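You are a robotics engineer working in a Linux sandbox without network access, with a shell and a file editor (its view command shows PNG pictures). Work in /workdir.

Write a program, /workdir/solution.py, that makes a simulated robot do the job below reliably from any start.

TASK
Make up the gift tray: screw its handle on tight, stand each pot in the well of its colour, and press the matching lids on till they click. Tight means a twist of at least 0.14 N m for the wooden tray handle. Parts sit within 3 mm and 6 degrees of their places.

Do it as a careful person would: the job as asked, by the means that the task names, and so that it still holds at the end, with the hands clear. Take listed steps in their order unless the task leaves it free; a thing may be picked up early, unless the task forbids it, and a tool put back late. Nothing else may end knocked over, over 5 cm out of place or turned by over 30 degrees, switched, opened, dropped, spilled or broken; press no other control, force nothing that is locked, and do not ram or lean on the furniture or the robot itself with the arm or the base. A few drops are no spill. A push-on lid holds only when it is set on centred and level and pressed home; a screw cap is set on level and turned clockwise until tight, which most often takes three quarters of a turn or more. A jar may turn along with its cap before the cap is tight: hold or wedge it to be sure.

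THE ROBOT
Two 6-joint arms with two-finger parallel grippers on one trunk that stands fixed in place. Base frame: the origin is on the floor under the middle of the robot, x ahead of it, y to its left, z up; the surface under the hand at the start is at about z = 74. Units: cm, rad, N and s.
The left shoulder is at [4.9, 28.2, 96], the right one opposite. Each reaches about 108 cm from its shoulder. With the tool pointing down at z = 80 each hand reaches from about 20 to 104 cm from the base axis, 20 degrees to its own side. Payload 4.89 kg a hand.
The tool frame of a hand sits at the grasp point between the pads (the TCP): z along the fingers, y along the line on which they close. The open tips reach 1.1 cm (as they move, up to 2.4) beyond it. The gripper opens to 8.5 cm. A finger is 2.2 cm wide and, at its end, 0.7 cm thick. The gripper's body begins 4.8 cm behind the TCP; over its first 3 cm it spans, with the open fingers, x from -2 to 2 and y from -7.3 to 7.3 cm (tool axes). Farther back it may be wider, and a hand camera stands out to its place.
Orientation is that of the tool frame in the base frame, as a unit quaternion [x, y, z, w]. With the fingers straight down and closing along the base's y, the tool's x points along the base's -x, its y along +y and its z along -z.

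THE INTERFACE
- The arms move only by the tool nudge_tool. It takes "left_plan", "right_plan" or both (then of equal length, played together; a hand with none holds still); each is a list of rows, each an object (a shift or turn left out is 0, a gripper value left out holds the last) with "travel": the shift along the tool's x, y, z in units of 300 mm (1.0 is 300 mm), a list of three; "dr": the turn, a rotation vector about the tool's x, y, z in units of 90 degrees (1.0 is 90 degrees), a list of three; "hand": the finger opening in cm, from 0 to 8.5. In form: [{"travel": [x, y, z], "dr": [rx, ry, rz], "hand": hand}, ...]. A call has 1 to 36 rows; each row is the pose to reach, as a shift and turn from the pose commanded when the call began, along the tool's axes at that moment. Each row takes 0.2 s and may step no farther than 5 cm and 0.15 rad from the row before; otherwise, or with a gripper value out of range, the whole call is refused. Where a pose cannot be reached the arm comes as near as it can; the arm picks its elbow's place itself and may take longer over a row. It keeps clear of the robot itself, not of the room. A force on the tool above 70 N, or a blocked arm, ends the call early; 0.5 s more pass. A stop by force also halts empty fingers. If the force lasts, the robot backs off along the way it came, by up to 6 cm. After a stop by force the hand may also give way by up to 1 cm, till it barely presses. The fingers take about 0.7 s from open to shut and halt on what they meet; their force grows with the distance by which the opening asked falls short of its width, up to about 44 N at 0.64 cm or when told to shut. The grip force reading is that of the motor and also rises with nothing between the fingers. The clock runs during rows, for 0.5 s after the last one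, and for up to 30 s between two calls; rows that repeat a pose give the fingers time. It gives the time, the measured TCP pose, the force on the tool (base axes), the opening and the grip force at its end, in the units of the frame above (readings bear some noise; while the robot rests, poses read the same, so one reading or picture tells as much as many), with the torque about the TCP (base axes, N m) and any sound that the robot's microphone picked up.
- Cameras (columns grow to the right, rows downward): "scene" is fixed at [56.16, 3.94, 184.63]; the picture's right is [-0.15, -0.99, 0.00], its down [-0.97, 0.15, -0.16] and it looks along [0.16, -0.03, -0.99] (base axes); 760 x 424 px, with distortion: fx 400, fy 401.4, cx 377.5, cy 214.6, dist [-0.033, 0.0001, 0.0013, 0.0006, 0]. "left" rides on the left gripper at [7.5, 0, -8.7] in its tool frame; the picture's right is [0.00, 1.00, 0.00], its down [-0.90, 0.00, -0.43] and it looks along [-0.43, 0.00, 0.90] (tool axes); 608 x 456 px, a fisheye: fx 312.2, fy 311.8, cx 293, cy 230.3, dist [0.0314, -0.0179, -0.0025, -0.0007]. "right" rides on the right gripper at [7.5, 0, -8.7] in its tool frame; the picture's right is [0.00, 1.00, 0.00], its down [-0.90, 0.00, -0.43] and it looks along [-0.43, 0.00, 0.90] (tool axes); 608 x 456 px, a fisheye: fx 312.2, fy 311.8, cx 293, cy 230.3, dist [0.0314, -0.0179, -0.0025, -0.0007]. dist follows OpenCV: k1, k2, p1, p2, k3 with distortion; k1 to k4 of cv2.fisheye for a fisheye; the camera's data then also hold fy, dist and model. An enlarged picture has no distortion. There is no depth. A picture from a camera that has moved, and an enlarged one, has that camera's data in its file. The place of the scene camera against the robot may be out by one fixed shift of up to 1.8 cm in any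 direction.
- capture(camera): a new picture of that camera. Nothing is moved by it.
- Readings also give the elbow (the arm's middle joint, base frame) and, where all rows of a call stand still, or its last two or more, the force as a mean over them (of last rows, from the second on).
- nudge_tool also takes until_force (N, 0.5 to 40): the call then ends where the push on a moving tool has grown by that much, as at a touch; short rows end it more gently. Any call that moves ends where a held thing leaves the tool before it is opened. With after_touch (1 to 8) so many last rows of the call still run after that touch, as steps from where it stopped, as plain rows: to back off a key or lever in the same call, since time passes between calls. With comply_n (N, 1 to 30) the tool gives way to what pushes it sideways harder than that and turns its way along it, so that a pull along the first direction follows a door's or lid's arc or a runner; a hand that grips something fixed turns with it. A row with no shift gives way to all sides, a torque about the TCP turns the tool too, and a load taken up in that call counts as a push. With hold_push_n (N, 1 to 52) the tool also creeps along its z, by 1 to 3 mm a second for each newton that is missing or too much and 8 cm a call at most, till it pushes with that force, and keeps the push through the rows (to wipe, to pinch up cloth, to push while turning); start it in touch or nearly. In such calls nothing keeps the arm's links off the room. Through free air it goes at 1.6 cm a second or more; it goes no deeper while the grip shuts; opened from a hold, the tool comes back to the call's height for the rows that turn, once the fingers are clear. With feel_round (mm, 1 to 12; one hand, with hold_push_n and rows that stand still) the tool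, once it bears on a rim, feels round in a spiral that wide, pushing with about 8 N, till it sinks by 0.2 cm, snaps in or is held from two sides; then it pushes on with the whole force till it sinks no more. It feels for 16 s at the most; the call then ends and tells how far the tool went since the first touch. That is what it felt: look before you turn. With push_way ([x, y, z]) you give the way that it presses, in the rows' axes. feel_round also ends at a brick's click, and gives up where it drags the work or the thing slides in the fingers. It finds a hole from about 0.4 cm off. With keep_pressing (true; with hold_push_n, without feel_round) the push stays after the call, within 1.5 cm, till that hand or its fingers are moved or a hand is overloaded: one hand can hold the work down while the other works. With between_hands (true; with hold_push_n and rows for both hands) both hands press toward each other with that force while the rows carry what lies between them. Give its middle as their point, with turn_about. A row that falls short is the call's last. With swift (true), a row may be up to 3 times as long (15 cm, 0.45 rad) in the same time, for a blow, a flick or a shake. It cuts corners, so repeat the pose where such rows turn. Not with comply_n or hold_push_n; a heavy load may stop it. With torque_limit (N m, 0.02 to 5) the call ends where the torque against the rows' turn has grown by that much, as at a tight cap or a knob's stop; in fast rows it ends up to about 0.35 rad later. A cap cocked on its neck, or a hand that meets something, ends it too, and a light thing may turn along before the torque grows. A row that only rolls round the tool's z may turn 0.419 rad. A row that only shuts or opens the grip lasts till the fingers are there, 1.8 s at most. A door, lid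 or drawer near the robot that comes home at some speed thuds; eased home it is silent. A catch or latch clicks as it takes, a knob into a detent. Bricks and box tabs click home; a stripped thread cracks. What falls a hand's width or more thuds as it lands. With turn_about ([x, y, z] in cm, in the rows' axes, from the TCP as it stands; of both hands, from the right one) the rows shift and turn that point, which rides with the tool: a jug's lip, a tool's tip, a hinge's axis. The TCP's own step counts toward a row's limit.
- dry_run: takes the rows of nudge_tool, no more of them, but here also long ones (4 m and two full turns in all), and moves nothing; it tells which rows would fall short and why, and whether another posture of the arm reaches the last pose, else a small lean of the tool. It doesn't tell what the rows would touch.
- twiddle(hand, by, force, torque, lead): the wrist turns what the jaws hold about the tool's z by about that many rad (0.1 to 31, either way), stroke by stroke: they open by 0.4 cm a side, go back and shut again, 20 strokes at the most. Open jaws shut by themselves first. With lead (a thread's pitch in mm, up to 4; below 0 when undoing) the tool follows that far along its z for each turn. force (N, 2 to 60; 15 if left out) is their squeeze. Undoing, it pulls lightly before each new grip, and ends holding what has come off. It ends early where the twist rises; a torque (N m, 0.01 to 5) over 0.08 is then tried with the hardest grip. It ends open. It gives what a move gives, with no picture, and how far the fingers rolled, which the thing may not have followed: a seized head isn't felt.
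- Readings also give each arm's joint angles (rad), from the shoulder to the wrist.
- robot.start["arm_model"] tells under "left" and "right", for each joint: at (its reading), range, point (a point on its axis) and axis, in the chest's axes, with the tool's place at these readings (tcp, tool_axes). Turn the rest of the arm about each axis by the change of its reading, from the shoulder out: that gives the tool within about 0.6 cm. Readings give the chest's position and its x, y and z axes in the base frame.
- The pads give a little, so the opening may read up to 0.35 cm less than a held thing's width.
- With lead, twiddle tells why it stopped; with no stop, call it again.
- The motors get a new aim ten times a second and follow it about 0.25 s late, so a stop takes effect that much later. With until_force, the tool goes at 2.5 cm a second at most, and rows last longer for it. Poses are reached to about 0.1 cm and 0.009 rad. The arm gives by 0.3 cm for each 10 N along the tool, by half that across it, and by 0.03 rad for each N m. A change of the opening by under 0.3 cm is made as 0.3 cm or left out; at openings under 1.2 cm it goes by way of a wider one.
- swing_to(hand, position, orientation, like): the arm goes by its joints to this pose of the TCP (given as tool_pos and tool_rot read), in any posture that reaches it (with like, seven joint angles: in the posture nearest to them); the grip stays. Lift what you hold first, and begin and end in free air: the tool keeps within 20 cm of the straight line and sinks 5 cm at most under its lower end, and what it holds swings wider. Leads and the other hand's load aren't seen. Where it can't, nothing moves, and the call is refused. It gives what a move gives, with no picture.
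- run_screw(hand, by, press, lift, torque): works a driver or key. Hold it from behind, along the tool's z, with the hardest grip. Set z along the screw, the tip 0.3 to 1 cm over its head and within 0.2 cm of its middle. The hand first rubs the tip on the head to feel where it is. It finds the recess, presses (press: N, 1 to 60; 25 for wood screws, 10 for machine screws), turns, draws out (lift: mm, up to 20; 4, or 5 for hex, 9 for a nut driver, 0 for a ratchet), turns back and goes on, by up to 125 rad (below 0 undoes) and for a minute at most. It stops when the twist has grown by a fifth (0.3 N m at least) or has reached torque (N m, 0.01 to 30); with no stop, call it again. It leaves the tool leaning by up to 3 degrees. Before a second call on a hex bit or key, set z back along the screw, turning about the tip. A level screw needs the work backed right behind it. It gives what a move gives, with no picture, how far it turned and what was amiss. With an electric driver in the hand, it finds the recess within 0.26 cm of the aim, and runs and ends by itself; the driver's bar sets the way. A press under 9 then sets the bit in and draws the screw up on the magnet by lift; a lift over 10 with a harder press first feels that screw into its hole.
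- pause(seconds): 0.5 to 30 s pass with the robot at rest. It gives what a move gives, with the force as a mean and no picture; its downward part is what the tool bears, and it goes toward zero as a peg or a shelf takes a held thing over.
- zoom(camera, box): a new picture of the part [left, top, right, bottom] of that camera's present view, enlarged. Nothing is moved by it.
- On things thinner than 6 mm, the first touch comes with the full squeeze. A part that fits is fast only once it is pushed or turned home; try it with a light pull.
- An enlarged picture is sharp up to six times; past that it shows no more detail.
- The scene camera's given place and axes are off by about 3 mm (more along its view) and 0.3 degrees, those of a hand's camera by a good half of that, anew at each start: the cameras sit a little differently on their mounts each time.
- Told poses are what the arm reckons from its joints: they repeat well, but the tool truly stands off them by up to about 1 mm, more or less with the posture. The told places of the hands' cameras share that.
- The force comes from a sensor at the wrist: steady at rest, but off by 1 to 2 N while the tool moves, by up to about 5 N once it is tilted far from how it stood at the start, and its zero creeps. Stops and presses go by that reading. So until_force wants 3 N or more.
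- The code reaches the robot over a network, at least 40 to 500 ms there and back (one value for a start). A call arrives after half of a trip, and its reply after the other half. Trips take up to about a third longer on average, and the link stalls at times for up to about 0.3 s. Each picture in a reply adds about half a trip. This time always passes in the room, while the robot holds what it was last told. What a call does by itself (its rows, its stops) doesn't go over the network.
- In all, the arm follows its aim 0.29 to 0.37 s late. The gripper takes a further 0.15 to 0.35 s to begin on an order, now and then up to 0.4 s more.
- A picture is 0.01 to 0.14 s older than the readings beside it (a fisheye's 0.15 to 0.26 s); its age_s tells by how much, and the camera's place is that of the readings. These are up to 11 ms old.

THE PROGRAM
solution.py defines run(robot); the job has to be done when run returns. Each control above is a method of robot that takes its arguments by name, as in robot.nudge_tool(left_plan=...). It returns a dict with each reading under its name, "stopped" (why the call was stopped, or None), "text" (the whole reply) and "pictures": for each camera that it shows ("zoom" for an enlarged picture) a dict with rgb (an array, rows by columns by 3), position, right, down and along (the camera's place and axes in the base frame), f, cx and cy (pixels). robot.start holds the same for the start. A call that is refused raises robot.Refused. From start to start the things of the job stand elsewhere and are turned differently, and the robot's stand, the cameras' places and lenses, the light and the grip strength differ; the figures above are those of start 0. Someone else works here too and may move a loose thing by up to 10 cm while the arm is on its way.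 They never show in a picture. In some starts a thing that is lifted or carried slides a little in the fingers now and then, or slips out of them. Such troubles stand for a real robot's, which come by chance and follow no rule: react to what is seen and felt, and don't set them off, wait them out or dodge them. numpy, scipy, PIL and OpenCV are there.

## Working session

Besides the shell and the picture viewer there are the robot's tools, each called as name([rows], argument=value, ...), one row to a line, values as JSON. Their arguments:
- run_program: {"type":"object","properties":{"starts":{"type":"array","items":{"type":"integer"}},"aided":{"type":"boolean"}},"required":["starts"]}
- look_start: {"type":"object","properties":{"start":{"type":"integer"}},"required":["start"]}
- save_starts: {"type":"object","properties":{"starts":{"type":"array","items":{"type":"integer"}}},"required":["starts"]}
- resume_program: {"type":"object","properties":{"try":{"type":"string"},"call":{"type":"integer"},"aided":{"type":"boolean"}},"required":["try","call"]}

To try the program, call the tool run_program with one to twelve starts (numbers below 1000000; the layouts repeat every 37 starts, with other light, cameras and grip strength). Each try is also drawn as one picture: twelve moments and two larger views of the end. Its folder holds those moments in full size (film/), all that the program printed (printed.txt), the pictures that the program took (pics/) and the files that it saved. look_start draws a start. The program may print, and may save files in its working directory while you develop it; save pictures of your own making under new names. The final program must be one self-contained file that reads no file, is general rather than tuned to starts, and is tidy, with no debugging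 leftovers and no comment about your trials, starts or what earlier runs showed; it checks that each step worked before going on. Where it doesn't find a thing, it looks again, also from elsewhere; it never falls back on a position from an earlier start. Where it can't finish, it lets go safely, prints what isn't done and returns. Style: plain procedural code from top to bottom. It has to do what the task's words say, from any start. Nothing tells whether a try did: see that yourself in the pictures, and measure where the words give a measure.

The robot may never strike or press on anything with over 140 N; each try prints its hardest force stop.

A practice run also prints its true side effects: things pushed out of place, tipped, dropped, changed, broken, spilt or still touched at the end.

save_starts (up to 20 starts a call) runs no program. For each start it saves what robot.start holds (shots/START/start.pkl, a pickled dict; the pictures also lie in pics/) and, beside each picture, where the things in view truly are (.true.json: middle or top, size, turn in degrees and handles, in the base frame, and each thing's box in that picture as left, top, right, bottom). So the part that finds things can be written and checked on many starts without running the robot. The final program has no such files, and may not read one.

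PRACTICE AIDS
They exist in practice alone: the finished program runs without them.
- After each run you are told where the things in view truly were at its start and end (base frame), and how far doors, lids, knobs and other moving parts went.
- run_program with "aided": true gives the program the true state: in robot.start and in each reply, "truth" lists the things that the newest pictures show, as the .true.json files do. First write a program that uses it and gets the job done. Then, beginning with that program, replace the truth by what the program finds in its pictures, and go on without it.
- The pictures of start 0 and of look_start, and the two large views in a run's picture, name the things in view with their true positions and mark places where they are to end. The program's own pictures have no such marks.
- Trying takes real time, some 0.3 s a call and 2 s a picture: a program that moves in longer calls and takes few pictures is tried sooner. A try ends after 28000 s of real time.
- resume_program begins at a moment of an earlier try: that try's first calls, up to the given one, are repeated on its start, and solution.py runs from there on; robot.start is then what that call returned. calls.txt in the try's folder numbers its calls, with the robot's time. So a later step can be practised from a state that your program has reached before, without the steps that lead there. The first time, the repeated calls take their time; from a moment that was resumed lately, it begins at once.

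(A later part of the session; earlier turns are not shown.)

```bash
cd /workdir; cat src/3_move.py src/4_look.py
```

```text
# ---------------------------------------------------------------- room and reach

def finger_reach(gap):
    """How far the fingertips stand out beyond the TCP."""
    return np.sqrt(5.715 ** 2 - (gap / 2 - 0.6) ** 2) - 3.32


def hand_points(gap):
    """Points all over the gripper and its camera, in the tool's frame."""
    half, tip = gap / 2, finger_reach(gap)
    ends = [(1.1, half, tip), (1.1, half + 0.7, tip), (0.7, half + 1.3, tip - 0.7)]
    backs = lines([ends[-1], (1.4, half + 3.3, tip - 4.2), (1.4, min(7.0, 6.1 + 0.14 * gap), -6 - 0.33 * gap)], 6)[:, 0]
    pads = [(1.1, half + y, tip - z) for y in (0, 1.2) for z in (1.4, 2.8)]
    joints = [(2, half + y, tip - z) for y in (0.4, 1.9) for z in (4.1, 5.6)]
    palm = [(2, y, z) for y in (0, 2, 4) for z in (-4.8, -6.6)]
    quarter = np.vstack([ends, backs, pads, joints, palm])
    gripper = np.vstack([quarter * [x, y, 1] for x in (-1, 0, 1) for y in (-1, 1)])
    boxes = list(itertools.product((-5.5, -3.3, 6.3, 8, 9.8), (-2, 0, 2), (-8.3, -11.7)))
    return np.vstack([gripper, boxes, circle(3.8, -10.3 * Z, 12), circle(4.5, -17 * Z, 12), circle(6, -24 * Z, 12)])


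def obstacles(cloud, skip):
    """Upright prisms that stand for the tray and the parts near these points: how far off each is, and its top."""
    prisms, cylinders = [], []
    if 'tray' in things:
        sides = circle(1, count=8)[:4] @ things['tray'][:3, :3].T
        outward = abs((cloud - place(things['tray'])) @ sides.T).max(-1)
        prisms.append((outward - TRAY_RADIUS * np.cos(np.pi / 8), TRAY_TOP))
        cylinders.append((place(things['tray']), 1.2, STUD_TOP))
    for part in PARTS:
        if part in things and part not in skip:
            for height, radius in PROFILE[part[0]]:
                centre = placed(things[part], height * Z)[0]
                cylinders.append((centre, radius, centre[2] + radius * np.sin(slant(things[part]))))
    x, y, _ = np.moveaxis(cloud, -1, 0)
    low, high = cloud.min((0, 1)), cloud.max((0, 1))
    return prisms + [(np.hypot(x - centre[0], y - centre[1]) - radius, top) for centre, radius, top in cylinders
                     if np.all(np.maximum(low - centre, centre - high)[:2] < radius + 4)]


def off_card(cloud):
    """How far these points lie in front of the card's face, beside it and above it."""
    behind, aside, up = np.moveaxis(placed(np.linalg.inv(things['card']), cloud), -1, 0)
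    return np.array([0.8 * (up * CARD_LEAN - behind), abs(aside) - CARD_WIDTH / 2, up - CARD_HEIGHT]) - 0.7


def clearances(poses, points, skip=()):
    """For each pose, how near these points come to the table, the card, the tray and each bit of each part."""
    cloud = placed(poses, points)
    gaps = [cloud[..., 2] - TABLE_TOP, off_card(cloud).max(0)]
    gaps += [np.maximum(distance, cloud[..., 2] - top) for distance, top in obstacles(cloud, skip)]
    return np.min(gaps, -1).T


def lift_needed(poses, points, skip, height, margin):
    """By how much each pose has to rise for these points to be that high above the table and to pass over all else."""
    cloud = placed(poses, points)
    lifts = TABLE_TOP + height - cloud[..., 2]
    if 'card' in things:
        before, beside, above = off_card(cloud) - margin
        lifts = np.maximum(lifts, np.where(beside < 0, np.minimum(-before / (0.8 * CARD_LEAN), -above), -np.inf))
    for distance, top in obstacles(cloud, skip):
        lifts = np.maximum(lifts, np.where(distance < margin, top + OVERHEAD - cloud[..., 2], -np.inf))
    return lifts.max(-1)


def arm_base(side):
    return np.array([6, 42 * SIDES[side], 96])


def posture(side, poses):
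    """At these tool poses: the arm's spare reach, its wrist's roll and whether it clears the table and itself."""
    mirror = np.array([1, SIDES[side], 1])
    along, across = poses[..., :3, 2] * mirror, poses[..., :3, 0] * mirror
    wrist = (place(poses) - arm_base(side)) * mirror - 24.2 * along
    distance = np.maximum(np.linalg.norm(wrist[..., :2], axis=-1), 13.5)
    heading = np.arctan2(wrist[..., 1], wrist[..., 0]) + np.arcsin(13.4 / distance)
    ahead = turn(Z, heading)[..., :3, :3]
    link = np.cross(ahead[..., 1], along)
    link /= np.linalg.norm(link, axis=-1, keepdims=True)
    end = wrist + 10 * link
    spare = 81.7 - np.hypot(np.sum(end * ahead[..., 0], -1), end[..., 2])
    roll = np.arctan2(np.sum(np.cross(link, across) * along, -1), np.sum(link * across, -1))
    off_table, off_trunk = end[..., 2] + arm_base(side)[2] > TABLE_TOP + 11.5, heading > -0.72
    off_forearm = np.sum(along * ahead[..., 1], -1) < 0.74
    return spare, roll, off_table & off_trunk & off_forearm


def within_reach(side, poses):
    """The poses, drawn toward the arm's base where they lie beyond its reach."""
    for _ in range(3):
        inward = (arm_base(side) - place(poses)) * [1, 1, 0]
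        missing = np.maximum(0.4 - posture(side, poses)[0], 0)
        poses = shift(inward * (missing / np.linalg.norm(inward, axis=-1))[..., None]) @ poses
    return poses


def best_pose(side, poses, gap, skip=()):
    """The cost and the index of the tool pose that leaves the most room and reach. An impossible one costs inf."""
    spare, roll, clear = posture(side, poses)
    spare = np.minimum(spare, posture(side, shift(3 * Z) @ poses)[0])
    askew = np.maximum(abs(poses[:, 2, 1]) - 0.13, 0)
    costs = (2 * np.exp(-np.maximum(spare, 0) / 2) + 0.03 * roll ** 2 + 0.1 * abs(roll - posture(side, tool(side))[1])
             + 20 * askew)
    able = clear & (spare > 0.5) & (abs(roll) < 2.75) & (poses[:, 2, 2] < -0.35) & (askew <= 0.3 * (HANDLE in skip))
    costs[~able] = np.inf
    if able.any():
        room = clearances(poses[able], hand_points(gap), skip)
        costs[able] += np.where(room.min(1) > 0.1, np.exp(-room / 0.6).sum(1), np.inf)
    return costs.min(), costs.argmin()


# ---------------------------------------------------------------- moving

def act(control, **arguments):
    reply = getattr(state['robot'], control)(**arguments)
    if 'left_tool_pos' in reply:
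        state['reading'] = reply
    if 'snap' in str(reply.get('heard')) and state['part'][0] == 'lid':
        seated.add(state['part'])
        done.add(state['part'])
    return reply


def tool(side):
    position, quaternion = state['reading'][side + '_tool_pos'], state['reading'][side + '_tool_rot']
    return shift(position + state['offset'][side]) @ turn(Rotation.from_quat(quaternion).as_rotvec())


def finger_gap(side):
    return state['reading'][side + '_finger_gap']


def set_fingers(side, gap):
    act('nudge_tool', **{side + '_plan': [{'hand': gap}] * 3})
    state['asked'][side] = gap


def holds(side, kind):
    return state['asked'][side] + 0.15 < finger_gap(side) < WIDTH[kind] + 0.3


def unload(side):
    part, held = loads.pop(side)
    things[part] = tool(side) @ held
    return part


def nudge(side, poses, **options):
    plan = [{'travel': (place(row) / 30).tolist(), 'dr': (rotation_vector(row) / (np.pi / 2)).tolist()}
            for row in np.linalg.inv(tool(side)) @ poses]
    return act('nudge_tool', **{side + '_plan': plan}, **options)


def follow(side, path, touch=None):
    """Moves through these poses. With touch (N) it stops where it meets something, and tells whether it did."""
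    poses = [tool(side)]
    for goal in path:
        start = poses[-1]
        way, twist = place(goal) - place(start), rotation_vector(np.linalg.inv(start) @ goal)
        count = np.ceil(max(np.linalg.norm(way) / (1.6 if side in loads else 4), np.linalg.norm(twist) / 0.125, 1))
        poses += [shift(share * way) @ start @ turn(twist, share) for share in np.arange(1, count + 1) / count]
    poses = within_reach(side, np.array(poses[1:]))
    for leg in np.split(poses, range(22, len(poses), 22)):
        reply = nudge(side, leg, **({'until_force': touch} if touch else {}))
        if side in loads and not holds(side, loads[side][0][0]):
            raise RuntimeError('the %s %s slipped out of the fingers' % unload(side)[::-1])
        if reply['stopped'] and touch:
            return True
        if reply['stopped'] or np.linalg.norm(reply[side + '_contact_force']) > 9:
            nudge(side, shift(np.outer([1, 2, 3], Z)) @ tool(side))
            raise RuntimeError('the %s arm met something' % side)
        if 'out of reach' in reply['text'] and np.linalg.norm(place(leg[-1]) - place(tool(side))) > 0.5:
            raise RuntimeError('the %s arm fell short' % side)
    return False


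def blend(start, goal, laps, stations):
    """A pose for each station: an x, a y and a share of the way, by which the height, the yaw and the lean change."""
    ends = []
    for pose in (start, goal):
        quaternion = Rotation.from_matrix((pose @ DOWN)[:3, :3]).as_quat()
        yaw = 2 * np.arctan2(quaternion[2], quaternion[3])
        ends.append(np.array([pose[2, 3], *rotation_vector(turn(Z, -yaw) @ pose @ DOWN), yaw]))
    change = ends[1] - ends[0]
    change[4] = (change[4] + np.pi) % (2 * np.pi) - np.pi + 2 * np.pi * laps
    values = ends[0] + stations[:, 2:] * change
    return shift(np.hstack([stations[:, :2], values[:, :1]])) @ turn(Z, values[:, 4]) @ turn(values[:, 1:4]) @ DOWN


def way_round(side, goal, laps, points):
    """Stations of a way on which a load stays low over the bare table for as long as it can."""
    part, held = loads[side]
    ends = place(np.array([tool(side), goal]))[:, :2]
    (x0, y0), (x1, y1) = ends.min(0) - 16, ends.max(0) + 16
    spots = np.vstack([ends, np.mgrid[x0:x1:1.5, y0:y1:1.5].reshape(2, -1).T])
    far = np.linalg.norm(spots[:, None] - ends, axis=-1)
    stations = np.column_stack([spots, far[:, 0] / (far.sum(1) + 1e-6)])
    stations[1, 2] = 1
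    poses = blend(tool(side), goal, laps, stations)
    lifts = lift_needed(poses, points, [part], CARRY_HEIGHT, np.minimum(0.5 + far.min(1, keepdims=True) / 4, 1.7))
    excess = placed(poses, points)[..., 2].min(1) + lifts - TABLE_TOP - CARRY_HEIGHT
    spare, roll, clear = posture(side, shift(np.outer(lifts, Z)) @ poses)
    costs = (1 + 6 * (excess > 0.1) + 2 * excess + 3 * np.maximum(4 - room_on_table(place(poses @ held)), 0)
             + 100 * ((spare < 0.5) | (abs(roll) > 2.85) | ~clear))
    a, b = cKDTree(spots).query_pairs(3.5, output_type='ndarray').T
    steps = coo_array(((costs[a] + costs[b]) * (np.linalg.norm(spots[a] - spots[b], axis=1) + 0.01), (a, b)),
                      (len(spots),) * 2)
    onward = dijkstra(steps, directed=False, indices=1, return_predecessors=True)[1]
    way = [0]
    while way[-1] != 1:
        way.append(onward[way[-1]])
    return stations[way]


def travel(side, goal):
    """Goes to the goal, or to a free place right above it. A load is carried low, so that it cannot fall far."""
    points, skip, height, pace = hand_points(finger_gap(side)), [], 7, 3
    if side in loads:
        part, held = loads[side]
        points = np.vstack([points, *placed(turn(Y, SWINGS[part[0]]) @ held, OUTLINE[part[0]])])
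        skip, height, pace = [part], CARRY_HEIGHT, 1.3
    start = tool(side)
    for laps in (0, 1, -1):
        stations = np.array([[*place(start)[:2], 0], [*place(goal)[:2], 1]])
        marks = blend(start, goal, laps, np.linspace(*stations, 30))
        swing = np.linalg.norm(rotation_vector(np.linalg.inv(marks[:-1]) @ marks[1:]), axis=1).sum()
        if side in loads and apart(start, goal) > 3:
            stations = way_round(side, goal, laps, points)
        rows = np.linalg.norm(np.diff(stations, axis=0) * [1 / pace, 1 / pace, swing / 0.115], axis=1) + 1e-3
        rows = np.append(0, np.cumsum(rows))
        even = np.linspace(0, rows[-1], int(rows[-1]) + 2)
        stations = np.transpose([np.interp(even, rows, values) for values in stations.T])
        path = within_reach(side, blend(start, goal, laps, stations))
        roll = posture(side, path)[1]
        if abs(roll[1:]).max() < 2.9 and abs(np.diff(roll)).max() < 1:
            break
    else:
        raise RuntimeError('the %s arm has no clear way' % side)
    margins = np.minimum(0.4 + np.minimum(apart(path, start), apart(path, goal)) / 4, 1.2)
    needed = path[:, 2, 3] + lift_needed(path, points, skip, height, margins[:, None])
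    needed[-1] = max(needed[-1], goal[2, 3])
    end = shift((needed[-1] - path[-1, 2, 3]) * Z) @ path[-1]
    wanted = min(start[2, 3], goal[2, 3]) if side in loads else path[:, 2, 3]
    path[:, 2, 3] = np.maximum(maximum_filter(needed, 3), wanted)
    for leg in (path[:1], path[1:], end[None]):
        if len(leg) > 1 or np.linalg.norm(place(leg[0]) - place(tool(side))) > 0.1:
            follow(side, leg)


def lower(side, goal, beyond, care):
    """Comes straight down on the goal, slowly for the last few cm (care), and on beyond it until it touches.

    Gives the height above the goal at which it touched something, or None.
    """
    start = place(tool(side))[2] - place(goal)[2]
    heights = [*np.arange(start, care, -1.5)[1:], *np.linspace(care, -beyond, int((care + beyond) / 0.2) + 1)]
    if follow(side, shift(np.outer(heights, Z)) @ goal, touch=4):
        return place(tool(side))[2] - place(goal)[2]
    return None


def press(side, force):
    act('nudge_tool', **{side + '_plan': [{}] * 6}, hold_push_n=force, keep_pressing=True,
        push_way=(-Z @ tool(side)[:3, :3]).tolist())


def park(side):
    goal = shift([36, 46 * SIDES[side], 102]) @ DOWN
    if np.linalg.norm(place(goal) - place(tool(side))) > 2:
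        travel(side, goal)


def other(side):
    return 'left' if side == 'right' else 'right'


# ---------------------------------------------------------------- looking

def corrected(picture):
    """The picture with the pose that its camera truly had."""
    side = picture['side']
    return dict(picture, pose=shift(state['offset'][side]) @ posed(picture)['pose'] @ state['error'][side])


def zoom(side, box):
    return corrected(dict(act('zoom', camera=side, box=[int(v) for v in box])['pictures']['zoom'], side=side))


def look(side, *clouds):
    """An enlarged picture from a hand's camera that shows all these points."""
    lens = state['lens'][side]
    pixels = project(dict(lens, pose=tool(side) @ lens['mount']), np.vstack([c.reshape(-1, 3) for c in clouds]))
    size = np.array(lens['rgb'].shape[1::-1])
    low = np.clip(pixels.min(0) - 35, 0, size - 100)
    high = np.clip(pixels.max(0) + 35, low + 100, size)
    return zoom(side, (*low, *high))


def look_at(side, point, distance, radius, yaw, way, lean):
    """Takes a picture of all that lies round a point, with the hand turned by yaw and leaning one way."""
    outward = point - arm_base(side)
    heading = np.arctan2(outward[1], outward[0])
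    leaning = turn(turn(Z, heading + way)[:3, 1], -lean)
    travel(side, shift(point) @ leaning @ turn(Z, heading + yaw) @ DOWN @ shift([-3, 0, -distance]))
    return look(side, circle(radius, point))


def whole(part, pose=None):
    return placed(things[part] if pose is None else pose, BODY[part[0]])


def overlook():
    """Pictures of the whole table from above, taken at three places with each hand."""
    pictures = []
    for side, outward in SIDES.items():
        set_fingers(side, 8.5)
        for y in (48, 30, 12):
            position = [80, outward * y, 103] + state['random'].uniform(-1.5, 1.5, 3)
            travel(side, shift(position) @ turn(Z, outward * np.pi / 2) @ DOWN)
            pictures += [zoom(side, (left, 0, left + 285, 285)) for left in (40, 260)]
        park(side)
    return pictures


def sight_dots(side, view):
    """Looks at the tray from one side, and gives the picture, the dots' pixels, which were seen and their tints."""
    picture = look_at(side, place(things['tray']), 13, 6.5, *view)
    pose, score = match(picture, DOTS, things['tray'], level(2.8), [(Z, 0.1)], (0.3, 0.1))
    if score < 0.3:
        raise RuntimeError('the tray is not where it was')
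    dots = [match(picture, DOT, pose @ shift(centre), level(0.4), steps=(0.08, 0.02, 0.005)) for centre in DOT_PLACES]
    return (picture, [project(picture, place(dot)) for dot, _ in dots], [score > 0.35 for _, score in dots],
            [colour_at(picture, dot, ORIGIN, 0.6) for dot, _ in dots])


def dot_errors(values, sightings):
    """The misfit of a camera's error (six values) and a tray's shift and turn (four values), in units of its noise."""
    dots = placed(shift(values[6:9]) @ things['tray'] @ turn(Z, values[9]), DOT_PLACES)
    errors = [values[:3] / 0.2, values[3:6] / 0.005]
    for picture, pixels, seen, _ in sightings:
        picture = dict(picture, pose=picture['pose'] @ shift(values[:3]) @ turn(values[3:6]))
        errors.append((project(picture, dots) - pixels)[seen].ravel() / pixels_per_cm(picture, things['tray']) / 0.02)
    return np.concatenate(errors)


def calibrate(side):
    """Finds from views of the tray how a hand's camera truly sits and shows colours, and which well is which."""
    park(other(side))
    sightings = [sight_dots(side, view)
                 for view in ((0, 0, 0), (1.5, 0, 0.45), (2.4, 1.2, 0.3), (-0.8, 0, 0.3), (-2.2, -1.2, 0.3))]
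    fit = least_squares(dot_errors, np.zeros(10), args=[sightings], loss='soft_l1', x_scale='jac')
    if len(fit.fun) < 50 or np.median(abs(fit.fun)) > 1.5:
        raise RuntimeError('the views of the tray do not agree')
    state['error'][side] = shift(fit.x[:3]) @ turn(fit.x[3:6])
    state['offset'][side] = -fit.x[8] * Z
    set_tray(shift([*fit.x[6:8], 0]) @ things['tray'] @ turn(Z, fit.x[9]))
    state['tints'][side] = tints = np.median([tints for *_, tints in sightings], 0)
    wells = linear_sum_assignment(colour_gap((PLAIN_TINTS - PLAIN_TINTS.mean(0))[:, None], tints - tints.mean(0)))[1]
    state['wells'] = dict(zip(COLOURS, wells))


def survey():
    """Finds the tray, the furniture and the loose parts anew. A second round looks where nothing else was found."""
    pictures = overlook()
    state['before'].update(things)
    for part in set(PARTS) - seated:
        things.pop(part, None)
    find_tray(pictures)
    find_furniture(pictures)
    for side in SIDES:
        if side not in state['tints']:
            calibrate(side)
    pictures = [corrected(picture) for picture in pictures]
    for kind in ('pot', 'lid', 'handle') * 2:
        find_parts(pictures, kind)


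def inspect(part, point):
    """Looks round a point from three sides, and gives the likeliest pose of a part there and its score."""
    side = min(SIDES, key=lambda side: np.linalg.norm(point - arm_base(side)))
    point = np.array([*point[:2], TRAY_TOP])
    park(other(side))
    set_fingers(side, 8.5)
    views = np.array([(0, 0, 0), (1.4, 0.9, 0.4), (-1.4, -0.9, 0.4)]) + state['random'].uniform(-0.3, 0.3) * (X + Y)
    pictures = [look_at(side, point, 18, 10, *view) for view in views]
    return fit_anyhow(pictures, tint_of(side, part[1]), part[0], point)


def find_closely(part):
    """Finds out how a part lies: where it is thought to be, else where it last was, else anywhere on the table."""
    kind = part[0]
    poses = things.pop(part, None), state['hints'].pop(part, None), state['before'].get(part)
    clues = [middle_of(kind, pose) for pose in poses if pose is not None]
    areas = [place(things['table']) + [x, y, 0] for x in (9, 23, 37) for y in np.linspace(-35, 35, 6)]
    areas.sort(key=lambda point: np.linalg.norm(point - (clues[-1] if clues else place(things['tray']))))
    searched = [ORIGIN]
    for point in clues + areas:
        if apart(shift(searched), shift(point)).min() > 5:
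            searched.append(point)
            pose, score = inspect(part, point)
            if score > 0.8 * NEAR_SCORE[kind] and apart(shift(middle_of(kind, pose)), shift(point)) > 4:
                pose, score = inspect(part, middle_of(kind, pose))
            if score > NEAR_SCORE[kind]:
                things[part] = pose
                return
    raise LookupError('the %s %s is nowhere to be seen' % part[::-1])


def in_hand(side):
    return [(loads[side][0], tool(side) @ loads[side][1])] if side in loads else []


def hidden_by(side, picture, parts=()):
    """The mask of the pixels that the gripper, its load and these parts cover."""
    half, tip = finger_gap(side) / 2, finger_reach(finger_gap(side))
    cuts = [(1.1, half, half + 0.6, tip - 0.1), (1.1, half, half + 1.6, tip - 3.7), (1.8, half, half + 3.2, tip - 4.9),
            (2, 1.8, 6.5, -5.6), (2, 0, 6.5, -5.7), (4, 0, 7, -8)]
    finger = np.array([[(x, y, z) for x in (-width, width) for y in (inner, outer)] for width, inner, outer, z in cuts])
    bodies = [(finger, tool(side)), (finger * [1, -1, 1], tool(side))]
    bodies += [(BODY[part[0]], pose) for part, pose in in_hand(side) + [(part, things[part]) for part in parts]]
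    return cv2.dilate(np.max([shadow(picture, *body) for body in bodies], 0), np.ones((7, 7), np.uint8))


def see_tray(side, picture):
    hidden = hidden_by(side, picture, seated)
    pose, score = match(picture, TRAY_NEAR, things['tray'], level(0.9), [(Z, 0.08)], hidden=hidden)
    if score < 0.35:
        raise RuntimeError('the tray is not where it was')
    set_tray(pose)


def looks_of(picture, kind, pose):
    """The shape by which a part shows. For a pot its top will do only where it stands and is seen from high above."""
    front, above = facing(picture, kind, middle_of(kind, pose), pose[:3, 2])
    if kind != 'pot' or slant(pose) < 0.4 and above > 0.8:
        return LOOKS[kind]
    strokes, marks = SKETCH[kind]
    return placed(np.linalg.inv(pose) @ front, strokes[(marks == 0) | (marks * above > 0.2)])


def see_part(side, picture, part, span):
    """Corrects the place of a part that rests at a known height. It may look a little off in size and height."""
    pose = things[part]
    shape, slanted = looks_of(picture, part[0], pose), np.sin(slant(pose)) > 0.4
    fit, score = match(picture, shape, pose, level(span) + [(Z, 0.15)], [(Z, 0.15)] * int(slanted),
                       hidden=hidden_by(side, picture))
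    if score < (0.17 if slanted else 0.26):
        raise RuntimeError('the %s %s is not where it was' % part[::-1])
    sight = placed(fit, shape.mean((0, 1)))[0] - place(picture['pose'])
    sight[2] = min(sight[2], -0.75 * np.linalg.norm(sight[:2]))
    things[part] = shift(sight / sight[2] * (place(pose) - place(fit))[2]) @ fit


def see_load(side, picture):
    """Corrects the pose of a held part if it has clearly sunk, slid or swung between the fingers."""
    part, held = loads[side]
    pose = tool(side) @ held
    shape = looks_of(picture, part[0], pose)
    x, y, z = tool(side)[:3, :3].T
    if part[0] == 'pot':
        squeezed = held[1, :3]
        shape = shape - (1 - (finger_gap(side) + 0.08) / 4.74) * np.multiply.outer(shape @ squeezed, squeezed)
    span, swing = (2.0, 0.55) if part == HANDLE else (1.1, 0.3)
    sliding = [(x, span), (y, 0.1), (z, span)]
    fits = [match(picture, shape, pose, [(x, 0.05), (y, 0.1)], steps=(0.05, 0.015)),
            match(picture, shape, pose, [(Z, span), (y, 0.1)]),
            match(picture, shape, pose, sliding),
            match(picture, shape, pose, sliding, [(y, swing)])]
    pose, score = fits[np.argmax([score - doubt for (_, score), doubt in zip(fits, (0, 0.05, 0.09, 0.17))])]
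    if score < 0.22:
        raise RuntimeError('the %s %s is not seen between the fingers' % part[::-1])
    loads[side] = part, np.linalg.inv(tool(side)) @ pose
```

```bash
cd /workdir; cat src/5_job.py
```

```text
# ---------------------------------------------------------------- planning

def fingertip(tilt, gap=0):
    """The pose of a hand whose lowest edge rests on the origin."""
    return DOWN @ turn(Y, tilt) @ shift([1.1 * np.sign(tilt), 0, -finger_reach(gap)])


def grasps(kind, last):
    """Tool poses in a part's own frame, each with a cost. Only some suit the last move, that to its seat."""
    def grasp(height, tilt, bite, roll=0.0):
        return (shift(height * Z) @ DOWN @ turn(Y, np.radians(tilt)) @ turn(Z, roll)
                @ shift((bite - finger_reach(WIDTH[kind])) * Z))

    if kind == 'handle':
        tilts = (-55, -45, -65) if last else (-90, -70, -110, -55, 110, 125, 135, -45, 90, 70, 55, 45)
        options = [(grasp(8.55, tilt, bite), 0.1 * rank + 2 * (bite < 0.5))
                   for rank, tilt in enumerate(tilts) for bite in (0.85, 0.3)]
        return options + [(grasp(0.85, tilt, 0.8), 4) for tilt in (-110, -90, -70, 70, 90, 110) if not last]
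    tilts = (0, 8, -8, 15, -15, 22, -22, 30)
    if kind == 'pot':
        options = [(grasp(3.3, tilt, 1.25), max(tilt / 38, -tilt / 19)) for tilt in tilts]
        if not last:
            options += [(grasp(height, tilt, bite), cost) for tilt in range(-135, 136, 15)
                        for height, bite, cost in ((2.6, 1.1, 1), (3.4, 0.5, 2.5))]
            options += [(grasp(2.12, 90, 1.0, roll), 4) for roll in (np.pi / 2, -np.pi / 2)]
        return options
    options = []
    for tilt in np.radians(tilts if last else tilts + (45, -45, 56, 60, 64)):
        slope = abs(np.sin(tilt))
        corner = np.sign(tilt) * (1.1 - 0.8 * slope - slope ** 2)
        options.append((shift([corner, 0, 0.17]) @ fingertip(tilt, WIDTH[kind]), max(1.5 * tilt, -3 * tilt)))
    return options + [(shift(LENGTH[kind] * Z) @ DOWN @ pose, cost) for pose, cost in options if not last]


def ways_to_take(part, source, last):
    """The ways to take hold of a part in this pose, the cheapest first: the cost, the hand and the grasp."""
    ways = []
    for side, (grasp, cost) in itertools.product(SIDES, grasps(part[0], last)):
        room_cost, spin = best_pose(side, source @ SPINS @ grasp, OPENING[part[0]], [part])
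        ways.append((cost + room_cost, side, SPINS[spin] @ grasp))
    return sorted((way for way in ways if way[0] < np.inf), key=lambda way: way[0])


def best_way(part, ways, target):
    """Of these ways to take a part, the cheapest that also serves to put it down in the target pose."""
    best = np.inf, None, None
    for cost, side, grasp in ways:
        if cost < best[0]:
            cost += best_pose(side, target @ SPINS @ grasp, OPENING[part[0]], [part])[0]
            best = min(best, (cost, side, grasp), key=lambda way: way[0])
    return best


def way_to_seat(part, source):
    return best_way(part, ways_to_take(part, source, True), seat(part))


def free_spots(part, stances):
    """Poses on the bare table for a part to wait in, the roomiest and handiest first."""
    grid = shift(place(things['table']) + [(x, y, 0) for x in np.arange(4, 40, 3) for y in np.arange(-39, 40, 3)])
    poses = (grid[:, None] @ stances).reshape(-1, 4, 4)
    inside = room_on_table(placed(poses, OUTLINE[part[0]])).min(1)
    room = clearances(shift(-7 * Z) @ poses, OUTLINE[part[0]], [part])[:, 2:].min(1)
    reach = np.max([np.linalg.norm(place(poses) - arm_base(side), axis=1) for side in SIDES], 0)
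    order = np.argsort(np.maximum(reach - 85, 0) / 5 + apart(poses, things[part]) / 30
                       - np.minimum(room, 5) - np.minimum(inside, 7) / 2)
    return poses[order[(room[order] > 1.2) & (inside[order] > 3)]][:60 * len(stances)]


def plan_relay(part):
    """A way to a spot on the table where the part lies better: the cost, the hand, the grasp and the spot."""
    ways, options = ways_to_take(part, things[part], False), []
    for rank, stances in enumerate(STANCES[part[0]]):
        if options or rank and slant(stances[0]) > slant(things[part]) + 0.8:
            break
        for spot in free_spots(part, stances):
            cost, side, grasp = best_way(part, ways, spot)
            if cost < np.inf:
                cost += 50 if rank else way_to_seat(part, spot)[0]
            if cost < np.inf:
                options.append((cost, side, grasp, spot))
            if len(options) == 12:
                break
    return min(options, key=lambda option: option[0], default=(np.inf, None, None, None))


def next_part(failures):
    """The part whose turn it is. One that its neighbours would hem in goes ahead, one that keeps failing waits."""
    waiting = [part for part in PARTS if part not in done]
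    waiting = [part for part in waiting if part[0] == waiting[0][0]]
    known = dict(things)
    things.update({part: seat(part) for part in waiting})
    costs = {part: min([np.inf] + [way[0] for way in ways_to_take(part, seat(part), True)]) for part in waiting}
    things.update(known)
    return min(waiting, key=lambda part: (failures[part] // 3, -max(costs[part], 4.5)))


# ---------------------------------------------------------------- handling

def pick_up(side, part, grasp):
    kind = part[0]
    park(other(side))
    travel(side, things[part] @ grasp)
    set_fingers(side, OPENING[kind])
    see_part(side, look(side, whole(part)), part, 1.8)
    goal = things[part] @ grasp
    follow(side, [shift((place(tool(side))[2] - place(goal)[2]) * Z) @ goal])
    if (lower(side, goal, 0, 0.4) or 0) > 0.3:
        raise RuntimeError('the fingers met something above the %s %s' % part[::-1])
    see_part(side, look(side, whole(part)), part, 0.6)
    if apart(things[part] @ grasp, tool(side)) > 0.15:
        follow(side, [things[part] @ grasp], touch=4)
    by_its_ends = abs(grasp[2, 1]) > 0.5
    set_fingers(side, SQUEEZE[kind] - 0.35 * by_its_ends)
    if not holds(side, kind):
        raise RuntimeError('the fingers missed the %s %s' % part[::-1])
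    held = np.linalg.inv(tool(side)) @ things[part]
    loads[side] = part, shift(-middle_of(kind, held)[1] * Y) @ held
    seated.discard(part)


def target_of(part):
    if part[0] == 'lid':
        return things['pot', part[1]] @ shift((SEAT_HEIGHT['lid'] - SEAT_HEIGHT['pot']) * Z)
    return seat(part)


def pose_to_put(side, target):
    """The tool pose that puts the held part into the target pose, or None where the hand has no room."""
    part, held = loads[side]
    poses = target @ SPINS @ np.linalg.inv(held)
    cost, spin = best_pose(side, poses, OPENING[part[0]], [part])
    return poses[spin] if cost < np.inf else None


def let_go(side):
    part = unload(side)
    set_fingers(side, OPENING[part[0]])
    if part == HANDLE:
        follow(side, [tool(side) @ shift(-4 * Z)])


def lay_down(side, spots):
    """Puts the held part on the first of these spots that leaves the hand room, or else right below."""
    goals = (pose_to_put(side, spot) for spot in spots)
    goal = next((goal for goal in goals if goal is not None), None)
    if goal is None:
        goal = shift((TABLE_TOP - whole(*in_hand(side)[0])[..., 2].min()) * Z) @ tool(side)
    travel(side, shift(CARRY_HEIGHT * Z) @ goal)
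    lower(side, goal, 1.2, place(tool(side))[2] - place(goal)[2])
    let_go(side)


def pose_to_seat(side):
    goal = pose_to_put(side, target_of(loads[side][0]))
    if goal is None:
        raise RuntimeError('there is no room to set down the %s %s' % loads[side][0][::-1])
    return goal


def set_down(side):
    """Sets the held part on its seat, and lets go once it has sunk all the way."""
    part = loads[side][0]
    kind = part[0]
    for ahead, aside in ((0, 0), (0.15, 0), (-0.15, 0), (0, 0.15), (0, -0.15), (0.3, 0), (-0.3, 0)):
        goal = pose_to_seat(side)
        if kind == 'lid':
            travel(side, goal @ shift([-3.5, 0, -2.6]))
            picture = look(side, whole(*in_hand(side)[0]), whole(('pot', part[1])))
            see_load(side, picture)
            see_part(side, picture, ('pot', part[1]), 0.9)
        else:
            travel(side, shift(HOVER[kind] * Z) @ goal)
            picture = look(side, whole(*in_hand(side)[0]), whole(part, seat(part))[0], placed(things['tray'], DOTS))
            see_load(side, picture)
            see_tray(side, picture)
        goal = pose_to_seat(side)
        goal = shift(ahead * np.cross(Z, goal[:3, 1]) + aside * goal[:3, 1]) @ goal
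        travel(side, shift(HOVER[kind] * Z) @ goal)
        height = lower(side, goal, 0.8, 1.8)
        if height is None or height > (0.7 if part == HANDLE else 0.45):
            continue
        if part == HANDLE:
            see_load(side, look(side, whole(*in_hand(side)[0])))
        if part != HANDLE or apart(in_hand(side)[0][1], seat(part)) < 1:
            let_go(side)
            return
    raise RuntimeError('the %s %s does not go down into its place' % part[::-1])


def check_seat(side, part):
    """Looks whether a part that was let go sits in its place."""
    target = target_of(part)
    travel(side, tool(side))
    picture = look(side, whole(part, target))
    pose, score = match(picture, LOOKS[part[0]], target, level(0.9) + [(Z, 0.3)])
    things[part] = shift((place(pose) - place(target)) * [1, 1, 0]) @ target
    if score < 0.28 or apart(pose, target) > (0.7 if part == HANDLE else 0.35):
        raise RuntimeError('the %s %s does not sit in its place' % part[::-1])
    seated.add(part)


def bring(part):
    """Takes a part to its seat, by way of spots on the table where no one grasp serves both ends."""
    if not ways_to_take(part, seat(part), True):
        raise RuntimeError('the place of the %s %s is not free' % part[::-1])
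    for _ in range(5):
        plans = [(*way_to_seat(part, things[part]), None)]
        if plans[0][0] > 6:
            plans.append(plan_relay(part))
        cost, side, grasp, spot = min(plans, key=lambda plan: plan[0])
        if cost == np.inf:
            break
        pick_up(side, part, grasp)
        if spot is None:
            set_down(side)
            check_seat(side, part)
            return
        lay_down(side, [spot])
        find_closely(part)
    raise RuntimeError('there is no way to bring the %s %s to its place' % part[::-1])


def spare_over(side, tray):
    return posture(side, tray @ shift(12.5 * Z) @ DOWN)[0]


def draw_tray_near():
    """With the shut fingers in a well, draws the tray just near enough for an upright hand to reach its middle."""
    loose = shift([middle_of(part[0], things[part]) for part in PARTS if part not in seated])
    options = []
    for side, angle, pull in itertools.product(SIDES, np.arange(8) * np.pi / 4, np.arange(1, 8, 0.25)):
        frame = things['tray'] @ turn(Z, angle)
        moved = frame @ shift(pull * X)
        if spare_over(side, moved) > SPARE_REACH + 0.4:
            options.append((pull + max(TRAY_RADIUS + 3 - apart(loose, moved).min(), 0), side, frame, pull))
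    if not options:
        raise RuntimeError('the tray is out of reach')
    _, side, frame, pull = min(options, key=lambda option: option[0])
    goal = frame @ shift([WELL_RING, 0, -0.8]) @ turn(Z, np.pi) @ fingertip(0)
    park(other(side))
    set_fingers(side, 0)
    travel(side, goal)
    if lower(side, goal, 0, 1.2) is not None:
        raise RuntimeError('the fingers met something above the well')
    follow(side, goal @ shift(np.outer(np.linspace(0, 0.9 + pull, 20), X)))
    follow(side, [shift(5 * Z) @ tool(side)])


def screw_tight():
    """One hand holds the tray down by its rim while the other screws the handle home."""
    rim = things['tray'] @ turn(Z, np.radians(np.arange(22.5, 360, 45))) @ shift(11.3 * X) @ turn(Z, np.pi)
    over_knob = shift(9.5 * Z) @ SPINS @ DOWN
    options = []
    for side in SIDES:
        fingertips = rim[(rim[:, 1, 3] - things['tray'][1, 3]) * SIDES[side] < -3] @ fingertip(np.radians(-30))
        hold_cost, k = best_pose(other(side), shift(0.5 * Z) @ fingertips, 0)
        cost, spin = best_pose(side, things['tray'] @ over_knob, OPENING['handle'], [HANDLE])
        options.append((cost + hold_cost / 4, side, fingertips[k], over_knob[spin]))
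    cost, side, hold, grasp = min(options, key=lambda option: option[0])
    if cost == np.inf:
        raise RuntimeError('the handle is out of reach')
    holder = other(side)
    park(side)
    set_fingers(holder, 0)
    travel(holder, hold)
    height = lower(holder, hold, 0.8, 0.8)
    if height is None or height > 0.6:
        raise RuntimeError('the rim of the tray is not where it was')
    press(holder, 20)
    set_fingers(side, OPENING['handle'] + 0.6)
    travel(side, shift(4.5 * Z) @ things['tray'] @ grasp)
    see_tray(side, look(side, placed(things['tray'], TRAY_NEAR)))
    goal = things['tray'] @ grasp
    follow(side, [shift(4.5 * Z) @ goal])
    if lower(side, goal, 0, 0.2) is not None:
        raise RuntimeError('the fingers met something above the handle')
    stops = 0
    for _ in range(8):
        reply = act('twiddle', hand=side, by=12, force=15, torque=0.25, lead=0.8)
        stops = stops + 1 if 'torque asked' in str(reply['stopped']) else 0
        if stops == 2:
            break
    set_fingers(side, OPENING['handle'] + 0.6)
    follow(side, [shift(5 * Z) @ tool(side)])
    park(side)
    follow(holder, [shift(5 * Z) @ tool(holder)])
    if stops < 2:
        seated.discard(HANDLE)
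        raise RuntimeError('the handle does not get tight')


def press_home(part):
    """Presses on the middle of a lid with the shut fingers, harder and harder, until it clicks."""
    top = things[part] @ shift(LENGTH['lid'] * Z)
    options = []
    for side, tilt in itertools.product(SIDES, np.radians((0, 10, -10, 20, -20, 30))):
        poses = top @ SPINS @ fingertip(tilt)
        cost, spin = best_pose(side, poses, 0, [part, ('pot', part[1])])
        options.append((cost + 2 * abs(tilt) + apart(tool(side), top) / 10, side, poses[spin]))
    cost, side, goal = min(options, key=lambda option: option[0])
    if cost == np.inf:
        raise RuntimeError('the %s lid is out of reach' % part[1])
    park(other(side))
    set_fingers(side, 0)
    travel(side, goal)
    height = lower(side, goal, 0.8, 0.6)
    for force in (12, 20, 30, 40, 52):
        if part not in done and height is not None and height < 0.6:
            press(side, force)
    follow(side, [shift(3 * Z) @ tool(side)])
    if part not in done:
        seated.discard(part)
        raise RuntimeError('the %s lid does not click' % part[1])


def fit_part(part):
    if part not in seated:
        bring(part)
    if part == HANDLE:
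        screw_tight()
    elif part[0] == 'lid' and part not in done:
        press_home(part)
    done.add(part)


def clear_hands():
    """Puts down whatever is still held, opens the fingers and takes both arms away."""
    for side in SIDES:
        if side in loads:
            part = loads[side][0]
            lay_down(side, np.vstack([free_spots(part, stances) for stances in STANCES[part[0]]]))
        if finger_gap(side) < OPENING['pot'] - 0.3:
            set_fingers(side, OPENING['pot'])
        park(side)


def take_stock(doubtful):
    """Finds everything anew, and looks closely at the parts that may not lie as they seem to from afar."""
    clear_hands()
    survey()
    for part in PARTS:
        if part not in things or part in doubtful - seated:
            find_closely(part)
    if apart(things[HANDLE], seat(HANDLE)) < 0.7 and slant(things[HANDLE]) < 0.3:
        things[HANDLE] = seat(HANDLE)
        seated.add(HANDLE)


def run(robot):
    for record in (state, things, loads, seated, done):
        record.clear()
    state.update(robot=robot, reading=robot.start, part=HANDLE, asked={}, before={}, hints={}, tints={},
                 random=np.random.default_rng(0), offset={side: ORIGIN for side in SIDES},
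                 error={side: np.eye(4) for side in SIDES},
                 lens={side: posed(robot.start['pictures'][side]) for side in SIDES})
    for side in SIDES:
        state['lens'][side]['mount'] = np.linalg.inv(tool(side)) @ state['lens'][side]['pose']

    troubles = RuntimeError, LookupError, ValueError, robot.Refused
    failures, stock_taken = Counter(), False
    while len(done) < len(PARTS) and failures.total() < 30 and max(failures.values(), default=0) < 10:
        try:
            if not stock_taken:
                take_stock({HANDLE, *failures})
                stock_taken = True
            if HANDLE not in done and max(spare_over(side, things['tray']) for side in SIDES) < SPARE_REACH:
                draw_tray_near()
                take_stock({HANDLE})
            state['part'] = next_part(failures)
            fit_part(state['part'])
        except troubles as trouble:
            print('Trouble:', trouble)
            failures[state['part']] += 3 if isinstance(trouble, LookupError) else 1
            stock_taken = False

    for _ in range(3):
        try:
            clear_hands()
            break
        except troubles as trouble:
            print('Trouble while letting go:', trouble)
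    undone = ['%s %s' % part[::-1] for part in PARTS if part not in done]
    print('Not done: ' + ', '.join(undone) if undone else 'The gift tray is made up.')
```

```bash
cd /workdir; cat dev/debug.py dev/build.sh; cat dev/ed.py; ls runs | tail -20; ls runs/043*/ runs/043*/pics; cat runs/043*/printed.txt | tail -20; ls shots | wc -l
```

```text
# ======== development logging (not part of the final program)
import pickle as _pk, time as _tm, sys as _sys, traceback as _tb
_log = open('log.txt', 'w'); _n = [0, 0]; _t0 = _tm.time()
def _say(*a):
    print(*a, file=_log); _log.flush()
def _fmt(p):
    return '%s z%s' % (np.round(place(p), 2).tolist(), np.round(p[:3, 2], 3).tolist())
_act = act
def act(control, **k):
    r = _act(control, **k); _n[0] += 1
    side = k.get('hand') or k.get('camera') or ('left' if 'left_plan' in k else 'right')
    if control in ('zoom', 'capture'):
        pic = list(r['pictures'].values())[0]; pic['n'] = _n[0]
        if 'truth' in r: pic['truth'] = r['truth']
        return r
    who = [f.name for f in _tb.extract_stack()[-6:-1] if f.name != 'nudge']
    _say('  #%d' % _n[0], r['time_s'], '/'.join(who[-3:]), side, r[side + '_tool_pos'], 'F', r[side + '_contact_force'], 'gap', r[side + '_finger_gap'], r[side + '_gripper_force'],
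         r.get('heard', ''), r.get('fingers rolled', ''), (r['stopped'] or '')[:110], *['SHORT ' + str(v)[:140] for k, v in r.items() if 'out of reach' in k])
    return r
_match = match
def match(picture, shape, pose, *a, **k):
    t = _tm.time(); out, score = _match(picture, shape, pose, *a, **k)
    who = _sys._getframe(1).f_code.co_name
    if 'n' in picture and shape is not DOT:
        _say('  match #%d' % picture['n'], who, 'score %.2f' % score, _fmt(out), 'moved', np.round(place(out) - place(pose), 2).tolist(), '%.1fs' % (_tm.time() - t))
        im = np.ascontiguousarray((255 * (picture['rgb'][:, :, ::-1] / 255.) ** .7).astype(np.uint8))
        pts = contour(picture, shape, out)[0]
        if len(pts):
            for u in project(picture, placed(out, pts)):
                cv2.circle(im, tuple(np.round(np.clip(u, -999, 9999) * 8).astype(int).tolist()), 10, (0, 255, 255), -1, cv2.LINE_AA, 3)
        _n[1] += 1
        cv2.imwrite('m%04d_%03d_%s.jpg' % (picture['n'], _n[1], who), im)
        _pk.dump(dict(picture=dict(picture, rgb=cv2.imencode('.png', picture['rgb'])[1]), pose=pose, out=out, score=score, things=dict(things), loads=dict(loads), seated=set(seated),
                      tools={s: tool(s) for s in SIDES}), open('m%04d_%03d_%s.pk' % (picture['n'], _n[1], who), 'wb'))
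    return out, score
_overlook, _survey = overlook, survey
def overlook():
    state['_pics'] = _overlook(); return state['_pics']
def _draw_view(pictures, name, sure=()):
    view = top_view([corrected(p) for p in pictures], 75.2)
    im = (255 * (np.clip(view['rgb'][:, :, ::-1], 0, 255) / 255.) ** .7).astype(np.uint8).copy()
    for n, p in {**state['hints'], **things}.items():
        sh = {'tray': TRAY, 'table': TABLE, 'card': CARD}.get(n) if isinstance(n, str) else LOOKS[n[0]]
        pts = contour(view, sh, p)[0][::3]
        if len(pts):
            for u in project(view, placed(p, pts)): cv2.circle(im, tuple(np.round(u * 8).astype(int).tolist()), 6, (0, 255, 255), -1, cv2.LINE_AA, 3)
        if not isinstance(n, str) and n not in seated: cv2.putText(im, n[1] + '?' * (n not in sure), tuple((project(view, place(p)) + [-15, 38]).astype(int).tolist()), 0, .6, (255, 0, 255), 2)
    cv2.imwrite(name, im)
def survey():
    sure = set(); before = dict(things); n = _n[0]
    try:
        _survey(); sure = set(things)
    finally:
        pics = state.pop('_pics', None)
        if pics:
            _draw_view(pics, 'view%04d.jpg' % n, sure)
            _pk.dump(dict(pics=[dict(p, rgb=cv2.imencode('.png', p['rgb'])[1]) for p in pics], before=before, things=dict(things), seated=set(seated),
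                          state={k: v for k, v in state.items() if k in ('wells', 'tints', 'offset', 'error')}), open('view%04d.pk' % n, 'wb'))
            _say('VIEW #%d' % n, 'missing', [p for p in PARTS if p not in sure | seated])
def _wrap(name):
    f = globals()[name]
    def g(*a, **k):
        _say(name.upper(), *[x for x in a if isinstance(x, (str, tuple))], 'real %.0f' % (_tm.time() - _t0))
        try:
            return f(*a, **k)
        except Exception as e:
            if not hasattr(e, 'said'):
                e.said = 1; _say('TROUBLE #%d in' % _n[0], name, repr(e))
            raise
    globals()[name] = g
for _name in ('survey', 'calibrate', 'fit_part', 'pick_up', 'set_down', 'check_seat', 'screw_tight', 'press_home', 'clear_hands', 'lay_down', 'find_closely'):
    _wrap(_name)
_fit_part = fit_part
def fit_part(part):
    st = {k: v for k, v in state.items() if k != 'robot' and not isinstance(k, tuple)}
    st['reading'] = {k: v for k, v in st['reading'].items() if k != 'pictures'}
    st['lens'] = {k: dict(v, rgb=np.broadcast_to(np.uint8(0), v['rgb'].shape).copy()[..., :1]) for k, v in st['lens'].items()}
    import gzip; _pk.dump((st, things, seated, done), gzip.open('snap%04d_%s_%s.gz' % (_n[0], *part), 'wb'))
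    _fit_part(part)
def _restore(robot, path):
    import gzip, glob
    path = glob.glob(path)[0]
    st, th, se, do = _pk.load(gzip.open(path)); state.setdefault('hints', {}); state.update(st, robot=robot); things.update(th); seated.update(se); done.update(do)
    _n[0] = int(path.split('snap')[-1][:4])
def _tilt(g): return None if g is None else 'tilt %.0f%s' % (np.degrees(np.arccos(np.clip(-g[2, 2], -1, 1))) * np.sign(g[2, 0]), ' ends' * bool(abs(g[2, 1]) > .5))
_way_to_seat, _plan_relay = way_to_seat, plan_relay
def way_to_seat(part, source):
    r = _way_to_seat(part, source)
    if _sys._getframe(1).f_code.co_name == 'bring': _say('  plan', part, 'cost %.1f' % r[0], r[1], _tilt(r[2]))
    return r
def plan_relay(part):
    r = _plan_relay(part)
    _say('  relay', part, 'cost %.1f' % r[0], r[1], _tilt(r[2]), None if r[3] is None else _fmt(r[3]))
    return r
_fit_anyhow = fit_anyhow
def fit_anyhow(pictures, tint, kind, point):
    t = _tm.time(); pose, score = _fit_anyhow(pictures, tint, kind, point)
    mid = middle_of(kind, pose); ims = []
    true = [(x['name'], x['centre'], x['tilt']) for x in pictures[0].get('truth', []) if np.linalg.norm(np.array(x['centre']) - mid) < 2.5]
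    _say('FOUND #%d' % _n[0], kind, 'score %.2f' % score, np.round(mid, 2).tolist(), 'slant %.0f' % np.degrees(slant(pose)), true, '%.0fs' % (_tm.time() - t))
    for p in pictures:
        im = np.ascontiguousarray((255 * (p['rgb'][:, :, ::-1] / 255.) ** .7).astype(np.uint8))
        front, above = facing(p, kind, mid, pose[:3, 2]); strokes, marks = SKETCH[kind]
        for u in project(p, placed(front, strokes[marks * above >= 0, 0])):
            cv2.circle(im, tuple(np.round(np.clip(u, -999, 9999) * 8).astype(int).tolist()), 12, (0, 255, 255), -1, cv2.LINE_AA, 3)
        ims.append(cv2.resize(im, (int(500 * im.shape[1] / im.shape[0]), 500), interpolation=cv2.INTER_AREA))
    cv2.imwrite('f%04d_%s.jpg' % (_n[0], kind), np.hstack(ims))
    _pk.dump(dict(pics=[dict(p, rgb=cv2.imencode('.png', p['rgb'])[1]) for p in pictures], tint=tint, kind=kind, point=point, pose=pose, score=score, things=dict(things), seated=set(seated),
                  part=state.get('sought'), state={k: state[k] for k in ('wells', 'tints')}), open('f%04d_%s.pk' % (_n[0], kind), 'wb'))
    return pose, score
_find_closely = find_closely
def find_closely(part):
    state['sought'] = part; _find_closely(part)
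_run = run
def run(robot):
    _run(robot)
    _say('END real %.0f' % (_tm.time() - _t0), state['reading']['time_s'], state['offset'], {k: (np.round(place(v), 3), np.round(rotation_vector(v), 4)) for k, v in state['error'].items()})
#!/bin/sh
cd /workdir; cat src/[0-9]*.py > dev/final.py
if [ "$1" = final ]; then cp dev/final.py solution.py; else cat dev/final.py dev/debug.py > solution.py; fi
python3 -m py_compile solution.py && wc -l dev/final.py
def edit(path, pairs):
    s = open('/workdir/' + path).read()
    for a, b in pairs:
        assert s.count(a) == 1, (path, s.count(a), a)
        s = s.replace(a, b)
    open('/workdir/' + path, 'w').write(s)
037_start35
037_start36
037_start65
038_start31
039_start137
039_start205
039_start207
039_start208
039_start210
039_start224
039_start229
039_start233
039_start237
039_start241
039_start249
039_start68
040_start205
041_start205
042_start205
043_start205
runs/043_start205/:
a_scene.png
b_left.png
c_left.png
calls.txt
d_zoom.png
film
film.png
pics
printed.txt
solution.py

runs/043_start205/pics:
147_scene.json
147_scene.png
148_left.json
148_left.png
150_left.json
150_left.png
151_zoom.json
151_zoom.png
[ 49.3   11.03 177.72]
[40.07, 44.04, 106.0] [-9.39, 18.2, 127.69] [-0.97, -0.73, 0.0, 2.344, 1.62, 0.976, -1.562] []
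20
```

```bash
cd /workdir; cat dev/lay.py | head -60; python - <<'E'
import json,glob
f=sorted(glob.glob('shots/20/pics/*scene*.true.json')+glob.glob('shots/20/*scene*.true.json'))
print(f)
if f: print(open(f[0]).read()[:900])
E
```

```text
import sys,json,glob,re,cv2,numpy as np
sys.path.insert(0,'/workdir/dev'); import final as F
def pic(f,side='left'):
    d=json.load(open(f[:-4]+'.json')); d=dict(d,rgb=cv2.imread(f)[:,:,::-1].copy(),side=side)
    return F.posed(d)
from final import *
def surveys(run):
    fs=sorted(glob.glob('/workdir/runs/%s/pics/*_zoom.png'%run)); out=[]; cur=[]
    for f in fs:
        d=json.load(open(f[:-4]+'.json'))
        if d['f']<400 and d['position'][2]>107:
            cur.append(f)
            if len(cur)==12: out.append(cur); cur=[]
    return out
def furnish(files):
    state.update(tints={},wells=dict(zip(COLOURS,range(8))),offset={s:ORIGIN for s in SIDES}); things.clear(); seated.clear()
    ps=[pic(f,'left' if k<6 else 'right') for k,f in enumerate(files)]
    find_tray(ps); find_furniture(ps); return ps
F.tool=lambda s: shift([36,46*SIDES[s],102])@DOWN
def fill(kinds=('handle','pot','lid')):
    for p in PARTS:
        things.pop(p,None)
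        if p[0] in kinds: things[p]=seat(p)
def tilt(g): return np.degrees(np.arccos(np.clip(-g[2,2],-1,1)))*np.sign(g[2,0])
[]
```

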